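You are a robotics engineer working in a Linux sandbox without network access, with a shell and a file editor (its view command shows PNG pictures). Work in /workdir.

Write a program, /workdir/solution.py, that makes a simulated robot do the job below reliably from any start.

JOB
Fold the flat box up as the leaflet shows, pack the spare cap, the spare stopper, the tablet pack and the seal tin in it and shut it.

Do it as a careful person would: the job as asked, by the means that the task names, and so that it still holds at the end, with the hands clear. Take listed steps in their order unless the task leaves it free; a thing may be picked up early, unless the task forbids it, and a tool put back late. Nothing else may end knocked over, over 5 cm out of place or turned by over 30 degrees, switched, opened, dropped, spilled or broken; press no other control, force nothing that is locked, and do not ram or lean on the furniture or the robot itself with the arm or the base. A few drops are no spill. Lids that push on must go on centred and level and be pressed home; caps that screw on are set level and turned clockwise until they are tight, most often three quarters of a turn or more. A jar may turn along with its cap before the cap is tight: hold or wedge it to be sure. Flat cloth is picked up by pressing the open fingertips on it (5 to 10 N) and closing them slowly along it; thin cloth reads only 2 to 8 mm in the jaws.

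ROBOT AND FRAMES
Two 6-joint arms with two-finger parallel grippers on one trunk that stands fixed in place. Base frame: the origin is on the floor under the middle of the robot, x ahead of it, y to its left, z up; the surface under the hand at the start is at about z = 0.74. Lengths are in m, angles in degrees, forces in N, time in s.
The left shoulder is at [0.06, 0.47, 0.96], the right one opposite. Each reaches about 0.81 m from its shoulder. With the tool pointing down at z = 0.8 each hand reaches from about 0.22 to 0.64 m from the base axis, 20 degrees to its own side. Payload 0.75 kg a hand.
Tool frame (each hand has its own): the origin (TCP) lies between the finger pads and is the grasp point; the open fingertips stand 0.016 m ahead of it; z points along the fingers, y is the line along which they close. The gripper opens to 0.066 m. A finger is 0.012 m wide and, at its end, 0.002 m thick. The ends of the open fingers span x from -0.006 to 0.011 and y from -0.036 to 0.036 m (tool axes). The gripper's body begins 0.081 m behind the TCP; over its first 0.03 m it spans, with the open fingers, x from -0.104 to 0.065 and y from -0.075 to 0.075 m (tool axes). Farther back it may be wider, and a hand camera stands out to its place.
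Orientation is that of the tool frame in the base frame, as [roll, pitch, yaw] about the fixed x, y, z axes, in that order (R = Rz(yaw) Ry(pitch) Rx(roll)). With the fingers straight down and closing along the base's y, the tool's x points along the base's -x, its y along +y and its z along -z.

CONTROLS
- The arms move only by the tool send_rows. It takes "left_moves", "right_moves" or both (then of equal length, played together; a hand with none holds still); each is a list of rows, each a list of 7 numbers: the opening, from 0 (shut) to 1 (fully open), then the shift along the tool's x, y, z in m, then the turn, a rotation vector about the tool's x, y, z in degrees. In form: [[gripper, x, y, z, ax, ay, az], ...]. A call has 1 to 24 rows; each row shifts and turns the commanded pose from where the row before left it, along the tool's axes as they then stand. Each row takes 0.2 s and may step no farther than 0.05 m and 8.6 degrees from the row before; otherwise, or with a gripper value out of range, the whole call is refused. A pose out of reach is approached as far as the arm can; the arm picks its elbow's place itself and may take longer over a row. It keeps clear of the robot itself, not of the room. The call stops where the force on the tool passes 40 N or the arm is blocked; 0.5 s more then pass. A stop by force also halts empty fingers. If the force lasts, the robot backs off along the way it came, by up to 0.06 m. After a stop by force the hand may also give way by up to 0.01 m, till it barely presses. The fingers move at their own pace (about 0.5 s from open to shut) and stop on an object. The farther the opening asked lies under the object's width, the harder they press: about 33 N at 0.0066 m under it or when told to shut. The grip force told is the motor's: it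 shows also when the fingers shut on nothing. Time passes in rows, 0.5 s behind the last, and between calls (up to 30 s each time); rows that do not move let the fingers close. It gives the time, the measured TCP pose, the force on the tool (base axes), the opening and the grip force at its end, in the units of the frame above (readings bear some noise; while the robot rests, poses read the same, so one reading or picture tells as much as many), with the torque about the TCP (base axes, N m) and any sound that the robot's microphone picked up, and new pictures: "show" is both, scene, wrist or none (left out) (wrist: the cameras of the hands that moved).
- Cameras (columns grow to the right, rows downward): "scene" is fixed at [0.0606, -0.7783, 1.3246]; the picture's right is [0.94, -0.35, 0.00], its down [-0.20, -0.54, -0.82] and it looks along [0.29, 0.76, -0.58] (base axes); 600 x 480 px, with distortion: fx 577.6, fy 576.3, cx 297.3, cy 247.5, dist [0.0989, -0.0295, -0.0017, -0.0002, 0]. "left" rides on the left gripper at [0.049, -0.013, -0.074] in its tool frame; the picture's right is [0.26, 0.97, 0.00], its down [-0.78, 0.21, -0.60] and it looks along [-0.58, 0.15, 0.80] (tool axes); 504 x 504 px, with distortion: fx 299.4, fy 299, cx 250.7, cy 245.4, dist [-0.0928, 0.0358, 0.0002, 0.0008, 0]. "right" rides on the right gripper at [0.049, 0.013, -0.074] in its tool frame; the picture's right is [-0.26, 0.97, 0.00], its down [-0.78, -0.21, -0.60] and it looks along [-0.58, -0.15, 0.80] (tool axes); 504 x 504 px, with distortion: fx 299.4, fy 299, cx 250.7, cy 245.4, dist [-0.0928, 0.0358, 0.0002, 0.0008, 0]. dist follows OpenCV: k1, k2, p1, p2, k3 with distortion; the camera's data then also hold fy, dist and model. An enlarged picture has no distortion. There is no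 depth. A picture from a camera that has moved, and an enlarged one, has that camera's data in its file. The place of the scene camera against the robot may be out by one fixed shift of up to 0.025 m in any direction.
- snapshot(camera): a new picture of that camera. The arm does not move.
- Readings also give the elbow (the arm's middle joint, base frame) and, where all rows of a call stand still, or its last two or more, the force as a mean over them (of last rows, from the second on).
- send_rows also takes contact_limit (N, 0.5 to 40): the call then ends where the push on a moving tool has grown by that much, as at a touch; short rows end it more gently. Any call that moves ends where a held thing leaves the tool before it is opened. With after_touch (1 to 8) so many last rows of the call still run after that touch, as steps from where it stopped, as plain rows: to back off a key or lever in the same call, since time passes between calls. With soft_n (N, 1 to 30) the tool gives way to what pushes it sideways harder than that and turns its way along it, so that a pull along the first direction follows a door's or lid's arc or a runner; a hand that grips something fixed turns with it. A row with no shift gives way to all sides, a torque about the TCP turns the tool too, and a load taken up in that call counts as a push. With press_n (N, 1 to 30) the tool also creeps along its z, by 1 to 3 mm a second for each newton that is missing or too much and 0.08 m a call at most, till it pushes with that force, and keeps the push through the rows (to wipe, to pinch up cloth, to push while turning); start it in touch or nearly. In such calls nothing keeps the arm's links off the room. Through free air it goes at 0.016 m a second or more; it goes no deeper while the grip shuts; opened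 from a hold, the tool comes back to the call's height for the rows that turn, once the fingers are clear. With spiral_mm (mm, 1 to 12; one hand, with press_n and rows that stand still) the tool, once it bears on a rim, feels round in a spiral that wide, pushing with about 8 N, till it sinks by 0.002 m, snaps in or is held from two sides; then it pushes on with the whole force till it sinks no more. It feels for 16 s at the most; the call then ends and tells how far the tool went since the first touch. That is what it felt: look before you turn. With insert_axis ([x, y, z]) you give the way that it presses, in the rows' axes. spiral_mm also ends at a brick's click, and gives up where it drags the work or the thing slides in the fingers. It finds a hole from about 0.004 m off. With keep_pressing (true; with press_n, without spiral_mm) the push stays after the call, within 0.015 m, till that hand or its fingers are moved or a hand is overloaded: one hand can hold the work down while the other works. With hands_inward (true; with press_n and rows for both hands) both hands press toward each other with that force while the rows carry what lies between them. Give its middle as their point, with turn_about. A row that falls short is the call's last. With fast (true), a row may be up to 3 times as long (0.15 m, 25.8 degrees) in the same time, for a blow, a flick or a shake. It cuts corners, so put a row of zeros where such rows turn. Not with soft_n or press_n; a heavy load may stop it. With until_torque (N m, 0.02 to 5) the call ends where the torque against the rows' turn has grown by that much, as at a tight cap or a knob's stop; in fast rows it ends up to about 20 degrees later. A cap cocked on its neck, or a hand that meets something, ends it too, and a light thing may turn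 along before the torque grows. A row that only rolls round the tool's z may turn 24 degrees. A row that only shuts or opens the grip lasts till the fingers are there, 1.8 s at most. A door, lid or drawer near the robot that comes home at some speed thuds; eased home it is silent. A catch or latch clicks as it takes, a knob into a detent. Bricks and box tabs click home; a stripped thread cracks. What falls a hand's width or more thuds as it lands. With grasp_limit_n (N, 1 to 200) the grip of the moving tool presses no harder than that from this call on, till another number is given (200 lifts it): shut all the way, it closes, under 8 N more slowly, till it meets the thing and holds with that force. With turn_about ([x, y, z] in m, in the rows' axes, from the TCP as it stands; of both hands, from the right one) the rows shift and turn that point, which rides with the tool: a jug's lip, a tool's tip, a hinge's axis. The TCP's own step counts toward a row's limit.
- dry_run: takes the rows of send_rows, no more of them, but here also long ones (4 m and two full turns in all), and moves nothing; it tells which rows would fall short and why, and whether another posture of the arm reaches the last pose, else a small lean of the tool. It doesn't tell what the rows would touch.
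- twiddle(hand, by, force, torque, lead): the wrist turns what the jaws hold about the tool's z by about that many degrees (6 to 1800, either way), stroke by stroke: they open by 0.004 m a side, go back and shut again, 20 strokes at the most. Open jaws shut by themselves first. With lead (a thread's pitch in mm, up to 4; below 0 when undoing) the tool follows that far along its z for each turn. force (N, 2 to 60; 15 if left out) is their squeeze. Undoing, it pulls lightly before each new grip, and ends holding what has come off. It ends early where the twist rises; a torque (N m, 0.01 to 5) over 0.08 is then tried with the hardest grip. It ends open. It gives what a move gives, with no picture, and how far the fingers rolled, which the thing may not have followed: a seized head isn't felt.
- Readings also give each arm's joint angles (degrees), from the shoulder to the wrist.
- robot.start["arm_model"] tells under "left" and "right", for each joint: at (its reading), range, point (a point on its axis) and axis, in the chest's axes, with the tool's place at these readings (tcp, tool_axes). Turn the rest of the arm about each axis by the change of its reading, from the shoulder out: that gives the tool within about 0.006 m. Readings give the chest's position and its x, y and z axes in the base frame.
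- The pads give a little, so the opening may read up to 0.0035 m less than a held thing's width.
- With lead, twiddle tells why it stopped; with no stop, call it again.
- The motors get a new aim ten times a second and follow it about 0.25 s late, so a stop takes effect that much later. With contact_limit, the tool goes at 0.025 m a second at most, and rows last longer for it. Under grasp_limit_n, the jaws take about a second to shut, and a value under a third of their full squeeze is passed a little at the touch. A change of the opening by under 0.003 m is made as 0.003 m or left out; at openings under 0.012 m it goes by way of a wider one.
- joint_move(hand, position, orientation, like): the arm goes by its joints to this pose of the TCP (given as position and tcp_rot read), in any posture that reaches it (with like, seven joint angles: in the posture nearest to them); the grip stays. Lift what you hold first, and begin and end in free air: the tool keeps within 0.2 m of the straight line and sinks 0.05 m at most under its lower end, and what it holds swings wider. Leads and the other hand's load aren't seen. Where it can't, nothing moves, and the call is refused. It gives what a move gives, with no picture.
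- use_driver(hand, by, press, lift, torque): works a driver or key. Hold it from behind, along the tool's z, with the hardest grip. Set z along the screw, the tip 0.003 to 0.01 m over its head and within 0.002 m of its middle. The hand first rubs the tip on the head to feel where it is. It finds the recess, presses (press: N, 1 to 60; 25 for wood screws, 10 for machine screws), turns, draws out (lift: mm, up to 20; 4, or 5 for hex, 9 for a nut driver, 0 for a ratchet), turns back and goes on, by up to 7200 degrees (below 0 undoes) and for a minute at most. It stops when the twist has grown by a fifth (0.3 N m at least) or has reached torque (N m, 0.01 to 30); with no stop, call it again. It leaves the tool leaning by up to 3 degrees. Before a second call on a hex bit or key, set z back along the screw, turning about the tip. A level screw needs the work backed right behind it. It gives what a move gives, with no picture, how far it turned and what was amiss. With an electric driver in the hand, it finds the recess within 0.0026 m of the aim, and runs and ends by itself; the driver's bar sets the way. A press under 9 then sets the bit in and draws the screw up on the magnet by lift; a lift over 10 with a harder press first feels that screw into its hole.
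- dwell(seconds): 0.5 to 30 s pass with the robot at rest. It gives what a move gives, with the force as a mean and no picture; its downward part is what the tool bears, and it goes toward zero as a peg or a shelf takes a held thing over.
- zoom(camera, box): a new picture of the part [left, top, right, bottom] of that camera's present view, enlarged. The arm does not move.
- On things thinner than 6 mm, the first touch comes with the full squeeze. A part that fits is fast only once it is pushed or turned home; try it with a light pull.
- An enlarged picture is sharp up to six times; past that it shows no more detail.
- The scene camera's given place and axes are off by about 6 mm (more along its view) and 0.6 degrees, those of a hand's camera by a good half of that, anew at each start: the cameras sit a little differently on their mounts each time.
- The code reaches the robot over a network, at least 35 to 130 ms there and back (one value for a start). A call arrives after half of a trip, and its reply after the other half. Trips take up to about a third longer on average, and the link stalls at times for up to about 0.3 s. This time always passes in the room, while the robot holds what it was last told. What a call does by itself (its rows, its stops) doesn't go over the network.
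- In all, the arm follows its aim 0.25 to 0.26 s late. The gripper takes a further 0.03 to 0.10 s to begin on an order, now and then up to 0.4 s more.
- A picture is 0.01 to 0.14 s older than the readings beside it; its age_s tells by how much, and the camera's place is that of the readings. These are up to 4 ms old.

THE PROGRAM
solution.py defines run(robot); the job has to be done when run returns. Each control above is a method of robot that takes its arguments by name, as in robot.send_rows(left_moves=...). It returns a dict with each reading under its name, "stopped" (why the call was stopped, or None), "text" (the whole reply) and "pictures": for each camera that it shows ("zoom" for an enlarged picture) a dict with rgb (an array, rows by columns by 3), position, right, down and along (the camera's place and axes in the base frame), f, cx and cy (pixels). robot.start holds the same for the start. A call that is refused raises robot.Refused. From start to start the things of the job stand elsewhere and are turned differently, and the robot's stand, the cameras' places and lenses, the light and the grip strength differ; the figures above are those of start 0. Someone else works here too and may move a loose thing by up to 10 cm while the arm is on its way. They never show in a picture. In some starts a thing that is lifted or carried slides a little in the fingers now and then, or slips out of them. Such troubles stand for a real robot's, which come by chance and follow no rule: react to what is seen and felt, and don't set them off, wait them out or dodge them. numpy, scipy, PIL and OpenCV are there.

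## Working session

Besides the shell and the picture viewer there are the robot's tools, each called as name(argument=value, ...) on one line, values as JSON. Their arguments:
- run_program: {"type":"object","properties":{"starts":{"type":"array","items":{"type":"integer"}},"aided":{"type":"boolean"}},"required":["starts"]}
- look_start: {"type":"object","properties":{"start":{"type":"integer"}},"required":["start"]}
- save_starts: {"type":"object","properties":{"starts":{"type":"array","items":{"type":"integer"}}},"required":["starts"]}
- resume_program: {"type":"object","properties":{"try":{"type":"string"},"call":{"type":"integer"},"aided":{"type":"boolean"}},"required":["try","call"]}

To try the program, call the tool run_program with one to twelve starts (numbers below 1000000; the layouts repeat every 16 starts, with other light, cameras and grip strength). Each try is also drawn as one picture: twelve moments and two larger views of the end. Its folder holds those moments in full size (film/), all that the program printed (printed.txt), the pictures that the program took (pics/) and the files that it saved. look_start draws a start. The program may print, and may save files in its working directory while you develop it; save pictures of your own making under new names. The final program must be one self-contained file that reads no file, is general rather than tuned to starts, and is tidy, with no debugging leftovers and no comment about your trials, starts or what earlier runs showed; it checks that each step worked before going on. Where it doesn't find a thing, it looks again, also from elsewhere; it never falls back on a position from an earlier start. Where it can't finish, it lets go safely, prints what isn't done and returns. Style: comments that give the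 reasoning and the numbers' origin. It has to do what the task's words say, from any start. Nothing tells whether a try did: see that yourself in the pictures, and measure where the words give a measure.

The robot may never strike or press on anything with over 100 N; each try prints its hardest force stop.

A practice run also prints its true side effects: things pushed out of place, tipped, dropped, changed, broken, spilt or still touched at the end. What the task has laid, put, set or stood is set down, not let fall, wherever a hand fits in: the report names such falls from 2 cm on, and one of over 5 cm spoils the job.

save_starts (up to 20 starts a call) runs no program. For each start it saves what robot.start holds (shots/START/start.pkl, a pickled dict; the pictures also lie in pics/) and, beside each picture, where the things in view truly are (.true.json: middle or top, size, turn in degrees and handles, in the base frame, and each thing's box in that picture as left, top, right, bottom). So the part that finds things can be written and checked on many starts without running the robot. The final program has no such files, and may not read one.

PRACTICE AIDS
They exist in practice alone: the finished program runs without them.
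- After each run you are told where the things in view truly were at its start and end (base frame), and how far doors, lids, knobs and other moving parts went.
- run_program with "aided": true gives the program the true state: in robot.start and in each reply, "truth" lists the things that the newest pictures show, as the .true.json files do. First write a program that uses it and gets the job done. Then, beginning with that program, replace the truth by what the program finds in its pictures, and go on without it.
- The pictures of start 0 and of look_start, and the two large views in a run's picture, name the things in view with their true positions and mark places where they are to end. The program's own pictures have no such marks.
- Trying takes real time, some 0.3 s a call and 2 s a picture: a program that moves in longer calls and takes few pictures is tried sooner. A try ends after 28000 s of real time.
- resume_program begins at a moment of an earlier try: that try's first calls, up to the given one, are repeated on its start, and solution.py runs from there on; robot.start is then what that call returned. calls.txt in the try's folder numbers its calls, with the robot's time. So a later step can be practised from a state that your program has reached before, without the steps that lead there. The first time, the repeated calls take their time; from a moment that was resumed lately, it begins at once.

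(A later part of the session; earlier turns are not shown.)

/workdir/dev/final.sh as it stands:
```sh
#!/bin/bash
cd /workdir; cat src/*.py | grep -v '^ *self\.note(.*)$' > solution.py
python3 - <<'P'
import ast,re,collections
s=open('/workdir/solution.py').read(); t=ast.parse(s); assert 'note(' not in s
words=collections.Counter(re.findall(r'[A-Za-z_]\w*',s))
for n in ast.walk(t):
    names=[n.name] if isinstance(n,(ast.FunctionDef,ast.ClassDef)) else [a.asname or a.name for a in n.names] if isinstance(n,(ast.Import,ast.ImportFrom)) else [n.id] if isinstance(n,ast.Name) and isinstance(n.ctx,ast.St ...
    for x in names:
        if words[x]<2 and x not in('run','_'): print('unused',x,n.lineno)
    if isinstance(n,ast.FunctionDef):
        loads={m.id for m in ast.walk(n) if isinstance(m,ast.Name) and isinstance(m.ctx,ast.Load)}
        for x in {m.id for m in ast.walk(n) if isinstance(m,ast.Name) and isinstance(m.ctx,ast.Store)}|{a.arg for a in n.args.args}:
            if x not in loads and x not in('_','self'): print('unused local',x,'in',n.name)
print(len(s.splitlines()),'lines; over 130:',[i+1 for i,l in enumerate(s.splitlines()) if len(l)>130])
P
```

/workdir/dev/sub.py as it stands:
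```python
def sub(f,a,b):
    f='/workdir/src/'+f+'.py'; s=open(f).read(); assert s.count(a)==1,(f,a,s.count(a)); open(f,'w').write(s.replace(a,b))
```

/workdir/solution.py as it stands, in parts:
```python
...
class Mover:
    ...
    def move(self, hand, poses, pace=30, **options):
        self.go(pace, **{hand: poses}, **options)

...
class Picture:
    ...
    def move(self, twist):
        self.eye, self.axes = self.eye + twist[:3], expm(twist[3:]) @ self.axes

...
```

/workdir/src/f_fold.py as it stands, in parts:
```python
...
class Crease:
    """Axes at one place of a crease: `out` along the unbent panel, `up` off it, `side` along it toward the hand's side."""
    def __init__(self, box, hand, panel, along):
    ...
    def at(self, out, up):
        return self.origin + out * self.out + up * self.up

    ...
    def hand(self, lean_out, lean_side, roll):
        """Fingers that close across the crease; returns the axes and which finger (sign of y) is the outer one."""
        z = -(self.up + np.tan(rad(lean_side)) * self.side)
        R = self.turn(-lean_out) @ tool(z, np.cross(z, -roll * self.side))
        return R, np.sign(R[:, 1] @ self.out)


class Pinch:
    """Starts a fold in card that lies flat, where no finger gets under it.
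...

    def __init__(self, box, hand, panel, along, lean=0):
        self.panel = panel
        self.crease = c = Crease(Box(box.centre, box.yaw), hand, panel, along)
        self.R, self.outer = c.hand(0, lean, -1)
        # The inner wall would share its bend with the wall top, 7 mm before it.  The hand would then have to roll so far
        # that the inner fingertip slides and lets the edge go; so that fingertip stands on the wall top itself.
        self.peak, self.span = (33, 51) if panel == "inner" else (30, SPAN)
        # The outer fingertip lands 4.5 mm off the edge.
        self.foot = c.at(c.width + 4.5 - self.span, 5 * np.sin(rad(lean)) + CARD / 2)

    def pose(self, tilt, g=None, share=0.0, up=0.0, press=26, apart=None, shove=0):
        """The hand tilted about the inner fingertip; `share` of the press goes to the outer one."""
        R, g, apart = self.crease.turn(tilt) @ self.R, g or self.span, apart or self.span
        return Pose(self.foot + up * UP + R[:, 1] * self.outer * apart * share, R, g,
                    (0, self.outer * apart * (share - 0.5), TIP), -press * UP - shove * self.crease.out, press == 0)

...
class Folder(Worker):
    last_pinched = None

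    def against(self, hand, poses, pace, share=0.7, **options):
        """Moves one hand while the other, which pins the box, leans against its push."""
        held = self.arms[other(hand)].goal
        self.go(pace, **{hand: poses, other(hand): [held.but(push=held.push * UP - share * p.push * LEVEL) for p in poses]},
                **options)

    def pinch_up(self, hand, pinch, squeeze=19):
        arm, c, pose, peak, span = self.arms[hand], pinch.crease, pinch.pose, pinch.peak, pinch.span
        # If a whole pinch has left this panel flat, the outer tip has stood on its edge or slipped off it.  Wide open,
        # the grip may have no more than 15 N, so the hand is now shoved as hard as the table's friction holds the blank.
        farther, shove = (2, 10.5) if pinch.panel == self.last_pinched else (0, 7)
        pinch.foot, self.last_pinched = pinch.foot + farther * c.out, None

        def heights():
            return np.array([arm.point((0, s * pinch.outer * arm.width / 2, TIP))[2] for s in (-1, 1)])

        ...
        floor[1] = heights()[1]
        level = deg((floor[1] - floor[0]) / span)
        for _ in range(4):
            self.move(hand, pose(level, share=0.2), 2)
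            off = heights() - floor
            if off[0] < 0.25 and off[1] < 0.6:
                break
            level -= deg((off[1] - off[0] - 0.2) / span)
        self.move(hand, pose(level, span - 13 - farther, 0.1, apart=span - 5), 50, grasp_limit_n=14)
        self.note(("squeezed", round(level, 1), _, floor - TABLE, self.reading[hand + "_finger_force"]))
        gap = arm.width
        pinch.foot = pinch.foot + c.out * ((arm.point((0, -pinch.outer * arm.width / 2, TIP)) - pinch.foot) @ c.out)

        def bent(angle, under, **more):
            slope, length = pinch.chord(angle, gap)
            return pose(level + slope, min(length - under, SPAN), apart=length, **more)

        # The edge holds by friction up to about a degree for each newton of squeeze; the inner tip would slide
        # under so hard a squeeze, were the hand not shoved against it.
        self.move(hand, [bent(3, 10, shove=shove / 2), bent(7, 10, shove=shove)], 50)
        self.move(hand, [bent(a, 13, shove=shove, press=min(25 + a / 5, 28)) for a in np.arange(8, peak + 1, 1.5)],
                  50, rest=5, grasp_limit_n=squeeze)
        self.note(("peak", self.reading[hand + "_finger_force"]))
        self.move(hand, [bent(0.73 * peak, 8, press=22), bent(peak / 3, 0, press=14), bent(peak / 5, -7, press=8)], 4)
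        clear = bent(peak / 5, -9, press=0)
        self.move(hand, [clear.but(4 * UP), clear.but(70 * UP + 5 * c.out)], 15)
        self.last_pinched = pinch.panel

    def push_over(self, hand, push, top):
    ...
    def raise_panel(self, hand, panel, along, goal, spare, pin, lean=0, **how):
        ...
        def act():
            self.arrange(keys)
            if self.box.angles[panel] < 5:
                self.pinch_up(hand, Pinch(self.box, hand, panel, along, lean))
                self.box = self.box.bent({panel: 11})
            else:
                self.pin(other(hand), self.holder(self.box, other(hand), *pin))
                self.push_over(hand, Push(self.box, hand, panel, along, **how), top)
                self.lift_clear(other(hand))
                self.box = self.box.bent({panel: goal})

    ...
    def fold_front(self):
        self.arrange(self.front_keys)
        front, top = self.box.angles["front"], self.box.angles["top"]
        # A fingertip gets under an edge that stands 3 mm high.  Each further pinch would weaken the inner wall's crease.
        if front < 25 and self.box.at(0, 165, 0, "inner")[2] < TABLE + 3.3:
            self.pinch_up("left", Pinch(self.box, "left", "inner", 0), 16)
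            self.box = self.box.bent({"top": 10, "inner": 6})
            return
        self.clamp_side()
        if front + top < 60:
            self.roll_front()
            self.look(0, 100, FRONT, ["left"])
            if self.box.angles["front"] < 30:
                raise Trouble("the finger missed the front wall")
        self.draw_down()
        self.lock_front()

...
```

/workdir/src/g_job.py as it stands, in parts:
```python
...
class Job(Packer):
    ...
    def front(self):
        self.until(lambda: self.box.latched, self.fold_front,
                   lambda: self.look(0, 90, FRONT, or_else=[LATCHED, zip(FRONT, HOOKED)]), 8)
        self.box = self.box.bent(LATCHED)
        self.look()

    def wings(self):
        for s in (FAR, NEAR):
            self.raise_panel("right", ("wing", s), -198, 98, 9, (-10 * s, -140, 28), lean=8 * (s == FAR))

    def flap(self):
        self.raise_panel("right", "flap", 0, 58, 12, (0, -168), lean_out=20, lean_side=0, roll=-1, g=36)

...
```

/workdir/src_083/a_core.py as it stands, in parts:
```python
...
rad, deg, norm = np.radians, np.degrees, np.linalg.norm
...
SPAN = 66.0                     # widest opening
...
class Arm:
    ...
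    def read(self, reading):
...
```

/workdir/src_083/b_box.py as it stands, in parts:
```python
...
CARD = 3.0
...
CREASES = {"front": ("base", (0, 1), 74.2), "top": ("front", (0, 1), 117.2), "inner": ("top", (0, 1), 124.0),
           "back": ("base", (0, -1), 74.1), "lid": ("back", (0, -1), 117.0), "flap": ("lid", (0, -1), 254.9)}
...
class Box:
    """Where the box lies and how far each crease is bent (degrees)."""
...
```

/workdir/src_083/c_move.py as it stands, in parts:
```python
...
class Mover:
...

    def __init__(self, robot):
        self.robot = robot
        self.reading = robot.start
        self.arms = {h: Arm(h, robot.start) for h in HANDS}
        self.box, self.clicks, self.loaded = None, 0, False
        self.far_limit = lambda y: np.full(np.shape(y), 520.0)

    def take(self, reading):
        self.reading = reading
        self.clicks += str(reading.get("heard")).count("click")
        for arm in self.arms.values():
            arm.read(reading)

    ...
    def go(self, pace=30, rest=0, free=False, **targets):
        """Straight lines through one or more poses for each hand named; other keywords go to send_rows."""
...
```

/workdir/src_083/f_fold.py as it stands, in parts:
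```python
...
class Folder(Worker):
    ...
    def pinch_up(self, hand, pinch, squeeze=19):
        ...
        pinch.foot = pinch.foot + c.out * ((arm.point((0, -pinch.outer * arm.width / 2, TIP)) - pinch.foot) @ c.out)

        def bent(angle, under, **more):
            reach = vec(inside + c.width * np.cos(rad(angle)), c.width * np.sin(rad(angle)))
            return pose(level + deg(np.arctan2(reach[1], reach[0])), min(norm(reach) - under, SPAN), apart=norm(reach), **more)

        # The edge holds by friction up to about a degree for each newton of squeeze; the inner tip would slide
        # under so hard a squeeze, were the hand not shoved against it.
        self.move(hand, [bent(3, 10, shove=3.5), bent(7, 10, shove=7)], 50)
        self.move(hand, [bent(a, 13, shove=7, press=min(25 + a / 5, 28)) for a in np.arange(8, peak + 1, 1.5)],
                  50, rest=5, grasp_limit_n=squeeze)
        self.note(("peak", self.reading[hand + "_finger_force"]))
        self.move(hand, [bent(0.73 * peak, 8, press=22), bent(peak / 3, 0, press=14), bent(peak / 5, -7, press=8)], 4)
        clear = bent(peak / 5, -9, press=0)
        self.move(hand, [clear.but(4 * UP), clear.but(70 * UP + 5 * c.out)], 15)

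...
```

```bash
cd /workdir/dev; python3 - <<'E'
from sub import sub
import re
s=open('../src/f_fold.py').read()
a=s.index('    def __init__(self, box, hand, panel, along, lean=0):\n        self.panel = panel'); b=s.index('    def pose(self, tilt, g=None')
s=s[:a]+'''    def __init__(self, box, hand, panel, along, lean=0, second=False):
        self.crease = c = Crease(Box(box.centre, box.yaw), hand, panel, along)
        self.R, self.outer = c.hand(0, lean, -1)
        # A wide pinch has the better lever, but the inner fingertip may slide under its hard squeeze and let the edge
        # go.  A narrow one is tried second, and always on the inner wall, which would else share its bend with the
        # wall top 7 mm before it.
        narrow = second or panel == "inner"
        self.span, self.squeeze, self.peak = (c.width + 10, 12, 33) if narrow else (SPAN, 19, 30)
        # The outer fingertip lands this far off the edge; the first time it may have stood on it.
        self.off = 6 if second else 4.5
        self.foot = c.at(c.width + self.off - self.span, 5 * np.sin(rad(lean)) + CARD / 2)

'''+s[b:]
a=s.index('    def pinch_up(self'); b=s.index('        def heights():')
s=s[:a]+'''    def pinch_up(self, hand, panel, along, lean=0):
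        pinch = Pinch(self.box, hand, panel, along, lean, self.pinches[panel] % 2)
        arm, c, pose, peak, span = self.arms[hand], pinch.crease, pinch.pose, pinch.peak, pinch.span
        self.pinches[panel] += 1

'''+s[b:]
open('../src/f_fold.py','w').write(s)
sub('f_fold','''    last_pinched = None

''','''    def __init__(self, robot):
        super().__init__(robot)
        self.pinches = dict.fromkeys(CREASES, 0)

''')
sub('f_fold','''        self.last_pinched = pinch.panel
''','')
sub('f_fold','pose(level, span - 13 - farther, 0.1, apart=span - 5), 50, grasp_limit_n=14)','pose(level, span - pinch.off - 8.5, 0.1, apart=span - 5), 50, grasp_limit_n=min(pinch.squeeze, 14))')
sub('f_fold','[bent(3, 10, shove=shove / 2), bent(7, 10, shove=shove)]','[bent(3, 10, shove=3.5), bent(7, 10, shove=7)]')
sub('f_fold','bent(a, 13, shove=shove, press','bent(a, 13, shove=7, press')
sub('f_fold','rest=5, grasp_limit_n=squeeze)','rest=5, grasp_limit_n=pinch.squeeze)')
sub('f_fold','self.pinch_up(hand, Pinch(self.box, hand, panel, along, lean))','self.pinch_up(hand, panel, along, lean)')
sub('f_fold','self.pinch_up("left", Pinch(self.box, "left", "inner", 0), 16)','self.pinch_up("left", "inner", 0)')
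E
cd ..; cat > /tmp/body.txt <<'E'
j.take(robot.start)
j.pinches=dict.fromkeys(CREASES,1)
j.front(); j.wings(); j.flap()
E
MAXSTOPS=5 dev/ex.sh 092_start128 273 < /tmp/body.txt
```

```text
resume 092_start128 call 273
```

resume_program(try="092_start128", call=259, aided=true)

```text
start 128: the program ran to its end; ended at 1045 s after 165 calls; force stops 0; side effects: none; picture: runs/101_start128/film.png
truly, at the start (base frame, m): flat box middle [0.297, 0.01, 0.741], turned 176.0 degrees; spare cap middle [0.323, 0.334, 0.752], turned 43.0 degrees; flat box inside top [0.297, 0.009, 0.743], turned 176.0 degrees; spare stopper middle [0.47, 0.203, 0.753], turned -141.0 degrees; tablet pack middle [0.313, -0.411, 0.75], turned -31.0 degrees; seal tin middle [0.435, -0.381, 0.749], turned 35.0 degrees; flat box front wall middle [0.304, 0.106, 0.741], turned to -0.0 degrees (shut 90.0, open 0.0); flat box wall top middle [0.305, 0.131, 0.741], turned to -0.0 degrees (shut 90.0, open 0.0); flat box left front ear middle [0.416, 0.1, 0.741], turned to -0.0 degrees (shut 90.0, open 0.0); flat box inner wall middle [0.307, 0.155, 0.741], turned to 0.0 degrees (shut 90.0, open 0.0); flat box left lid wing middle [0.388, -0.185, 0.741], turned to 0.0 degrees (shut 90.0, open 0.0); flat box left side middle [0.41, 0.003, 0.741], turned to 0.0 degrees (shut 90.0, open 0.0); flat box lid middle [0.285, -0.176, 0.741], turned to 0.0 degrees (shut 90.0, open 0.0); flat box lid flap middle [0.279, -0.262, 0.741], turned to 0.0 degrees (shut 90.0, open 0.0); flat box left back ear middle [0.404, -0.092, 0.741], turned to 0.0 degrees (shut 90.0, open 0.0); flat box right front ear middle [0.191, 0.115, 0.741], turned to -0.0 degrees (shut 90.0, open 0.0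)
truly, at the end (base frame, m): flat box middle [0.409, 0.165, 0.742], turned 177.0 degrees; spare cap middle [0.321, 0.434, 0.752], turned 73.0 degrees; flat box inside top [0.409, 0.164, 0.743], turned 177.0 degrees; spare stopper middle [0.471, 0.434, 0.753], turned -113.0 degrees; tablet pack middle [0.313, -0.411, 0.75], turned -31.0 degrees; seal tin middle [0.434, -0.436, 0.749], turned 20.0 degrees; flat box right back ear middle [0.338, 0.098, 0.763], turned to 89.0 degrees (shut 90.0, open 0.0); flat box left back ear middle [0.472, 0.09, 0.763], turned to 86.8 degrees (shut 90.0, open 0.0); flat box back wall middle [0.404, 0.07, 0.742], turned to -0.0 degrees (shut 90.0, open 0.0); flat box right lid wing middle [0.315, -0.019, 0.758], turned to 99.0 degrees (shut 90.0, open 0.0); flat box lid middle [0.399, -0.021, 0.741], turned to 0.0 degrees (shut 90.0, open 0.0); flat box left lid wing middle [0.483, -0.028, 0.757], turned to 101.1 degrees (shut 90.0, open 0.0); flat box lid flap middle [0.395, -0.099, 0.756], turned to 57.7 degrees (shut 90.0, open 0.0); flat box right side middle [0.317, 0.17, 0.763], turned to 89.2 degrees (shut 90.0, open 0.0); box leaflet middle [0.604, -0.182, 0.873], turned -90.0 degrees; flat box left side middle [0.5, 0.161, 0.763], turned to 89.2 degrees (shut 90.0, open 0.0)
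truly, parts that move: flat box front wall turns from 90 (shut) to 0 (open) degrees: -0 at the start, -0.2 to 90.7 on the way, 89.3 at the end; flat box wall top turns from 90 (shut) to 0 (open) degrees: -0 at the start, -0 to 90.4 on the way, 90.4 at the end; flat box left front ear turns from 90 (shut) to 0 (open) degrees: -0 at the start, -0 to 107.5 on the way, 89.5 at the end; flat box inner wall turns from 90 (shut) to 0 (open) degrees: 0 at the start, 0 to 110.4 on the way, 88.7 at the end; flat box left lid wing turns from 90 (shut) to 0 (open) degrees: 0 at the start, 0 to 172 on the way, 101.1 at the end; flat box left side turns from 90 (shut) to 0 (open) degrees: 0 at the start, 0 to 89.3 on the way, 89.2 at the end; flat box lid turns from 90 (shut) to 0 (open) degrees: 0 at the start, 0 to 0.1 on the way, 0 at the end; flat box lid flap turns from 90 (shut) to 0 (open) degrees: 0 at the start, 0 to 102.2 on the way, 57.7 at the end
```

```bash
cd /workdir; d=$(ls -dt runs/*start128 | head -1); grep "squeezed\|peak\|LOOK\|STOP\|trouble\|SOUND" $d/log.txt | cut -c1-150; tail -2 $d/printed.txt | cut -c1-200
```

```text
280 ('squeezed', np.float64(-3.3), 0, array([ 2.5, -0.5]), 1.1) | sideN=73 frontEN=87 backEN=89 sideF=72 frontEF=84 backEF=87 | d 1,1 0 | l -2,125,2 e
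282 ('peak', 10.7) | top=5 inner=27 | d 1,1 0 | l -1,121,3 e -1,-1,0 F -12,15,32 w41
288 LOOK [390.8  42.1] -10.3 front=0 top=6(0) inner=5(10)
303 LOOK [387.4  38.4] -10.2 front=48 top=39(36) inner=10(16) sideN=72(92)
   SOUND 317 heard click, click
325 LOOK [387.2  39.6] -9.6 front=90 top=89 inner=94(89)
330 LOOK [387.1  37. ] -9.7 
336 ('squeezed', np.float64(-3.4), 0, array([3.9, 1.2]), 10.5) | sideF=89 | d 2,1 -0 | r 88,-201,4 e 1,-3,0 F 2,0,27 w39
338 ('peak', 10.7) | wingF=35 | d 2,1 -0 | r 83,-201,4 e -2,-3,0 F 5,1,33 w37
344 LOOK [385.3  37.3] -10.3 wingF=14
361 LOOK [385.   37.8] -10.4 wingF=100
374 LOOK [405.6 160.2] -3.5 
380 ('squeezed', np.float64(-3.6), 0, array([3.7, 0.9]), 6.0) |  | d -0,0 1 | r -88,-199,3 e -1,-1,1 F -0,-2,22 w36
382 ('peak', 10.4) | wingN=33 | d -0,0 1 | r -85,-199,4 e 1,-1,1 F -15,-12,31 w35
388 LOOK [407.  161.6] -3.3 wingN=14
406 LOOK [406.6 163.2] -3.3 wingN=107(99)
413 ('squeezed', np.float64(-3.5), 0, array([3.4, 0.6]), 10.9) | wingN=99 | d 1,-1 0 | r -2,-257,3 e -2,-2,0 F 1,1,25 w37
415 ('peak', 10.8) | flap=33 | d 1,1 0 | r -1,-251,3 e -1,3,0 F -8,-19,31 w35
421 LOOK [406.9 166.1] -2.9 flap=14
438 LOOK [406.3 166.8] -3.1 flap=60(58)
```

```bash
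cd /workdir/dev; python3 - <<'E'
from sub import sub
sub('f_fold','''        self.move(hand, pose(level, span - pinch.off - 8.5, 0.1, apart=span - 5), 50, grasp_limit_n=min(pinch.squeeze, 14))
''','''        # The opening asked lies 8.5 mm under the card, which gives the whole squeeze even if the box is 3 mm off.
        self.move(hand, pose(level, span - pinch.off - 8.5, 0.1, apart=span - 5), 50, rest=2,
                  grasp_limit_n=min(pinch.squeeze, 14))
''')
sub('f_fold','''        # A wide pinch has the better lever, but the inner fingertip may slide under its hard squeeze and let the edge
        # go.  A narrow one is tried second, and always on the inner wall, which would else share its bend with the
        # wall top 7 mm before it.
''','''        # A wide pinch has the better lever, but its inner fingertip may slide under the hard squeeze and let the edge
        # go.  So every second pinch is narrow and gentle, as are all on the inner wall: that would otherwise share its
        # bend with the wall top, 7 mm before it, and need twice the roll.
''')
sub('f_fold','''        # The outer fingertip lands this far off the edge; the first time it may have stood on it.
''','''        # The outer fingertip lands this far off the edge; if a pinch has failed, it may have stood on the card.
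''')
E
cd ..; sed -n '/^class Pinch/,/def pose/p;/^class Folder/,/def push_over/p' src/f_fold.py; dev/final.sh; cp solution.py final_102.py
```

```text
class Pinch:
    """Starts a fold in card that lies flat, where no finger gets under it.

    One fingertip presses on the card inside the crease, the other stands on the table against the panel's edge.
    Closing them while the hand rolls up lifts the edge by friction.
    """

    def __init__(self, box, hand, panel, along, lean=0, second=False):
        self.crease = c = Crease(Box(box.centre, box.yaw), hand, panel, along)
        self.R, self.outer = c.hand(0, lean, -1)
        # A wide pinch has the better lever, but its inner fingertip may slide under the hard squeeze and let the edge
        # go.  So every second pinch is narrow and gentle, as are all on the inner wall: that would otherwise share its
        # bend with the wall top, 7 mm before it, and need twice the roll.
        narrow = second or panel == "inner"
        self.span, self.squeeze, self.peak = (c.width + 10, 12, 33) if narrow else (SPAN, 19, 30)
        # The outer fingertip lands this far off the edge; if a pinch has failed, it may have stood on the card.
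        self.off = 6 if second else 4.5
        self.foot = c.at(c.width + self.off - self.span, 5 * np.sin(rad(lean)) + CARD / 2)

    def pose(self, tilt, g=None, share=0.0, up=0.0, press=26, apart=None, shove=0):
class Folder(Worker):
    def __init__(self, robot):
        super().__init__(robot)
        self.pinches = dict.fromkeys(CREASES, 0)

    def against(self, hand, poses, pace, share=0.7, **options):
        """Moves one hand while the other, which pins the box, leans against its push."""
        held = self.arms[other(hand)].goal
        self.go(pace, **{hand: poses, other(hand): [held.but(push=held.push * UP - share * p.push * LEVEL) for p in poses]},
                **options)

    def pinch_up(self, hand, panel, along, lean=0):
        pinch = Pinch(self.box, hand, panel, along, lean, self.pinches[panel] % 2)
        arm, c, pose, peak, span = self.arms[hand], pinch.crease, pinch.pose, pinch.peak, pinch.span
        self.pinches[panel] += 1

        def heights():
            return np.array([arm.point((0, s * pinch.outer * arm.width / 2, TIP))[2] for s in (-1, 1)])

        self.hover(hand, pose(2, up=80, press=0))
        self.move(hand, pose(2, up=12, press=0), 20, free=True)
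        # Both tips have to bear, which they do only within a degree of tilt; so each is first touched down alone.
        self.move(hand, [pose(2, press=0), pose(2)], 5)
        floor = heights()
        self.move(hand, pose(-7, share=1, up=4.5, press=22), 3)
        floor[1] = heights()[1]
        level = deg((floor[1] - floor[0]) / span)
        for _ in range(4):
            self.move(hand, pose(level, share=0.2), 2)
            off = heights() - floor
            if off[0] < 0.25 and off[1] < 0.6:
                break
            level -= deg((off[1] - off[0] - 0.2) / span)
        # The opening asked lies 8.5 mm under the card, which gives the whole squeeze even if the box is 3 mm off.
        self.move(hand, pose(level, span - pinch.off - 8.5, 0.1, apart=span - 5), 50, rest=2,
                  grasp_limit_n=min(pinch.squeeze, 14))
        self.note(("squeezed", round(level, 1), _, floor - TABLE, self.reading[hand + "_finger_force"]))
        gap = arm.width
        pinch.foot = pinch.foot + c.out * ((arm.point((0, -pinch.outer * arm.width / 2, TIP)) - pinch.foot) @ c.out)

        def bent(angle, under, **more):
            slope, length = pinch.chord(angle, gap)
            return pose(level + slope, min(length - under, SPAN), apart=length, **more)

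        # The edge holds by friction up to about a degree for each newton of squeeze; the inner tip would slide
        # under so hard a squeeze, were the hand not shoved against it.
        self.move(hand, [bent(3, 10, shove=3.5), bent(7, 10, shove=7)], 50)
        self.move(hand, [bent(a, 13, shove=7, press=min(25 + a / 5, 28)) for a in np.arange(8, peak + 1, 1.5)],
                  50, rest=5, grasp_limit_n=pinch.squeeze)
        self.note(("peak", self.reading[hand + "_finger_force"]))
        self.move(hand, [bent(0.73 * peak, 8, press=22), bent(peak / 3, 0, press=14), bent(peak / 5, -7, press=8)], 4)
        clear = bent(peak / 5, -9, press=0)
        self.move(hand, [clear.but(4 * UP), clear.but(70 * UP + 5 * c.out)], 15)

    def push_over(self, hand, push, top):
1866 lines; over 130: []
```

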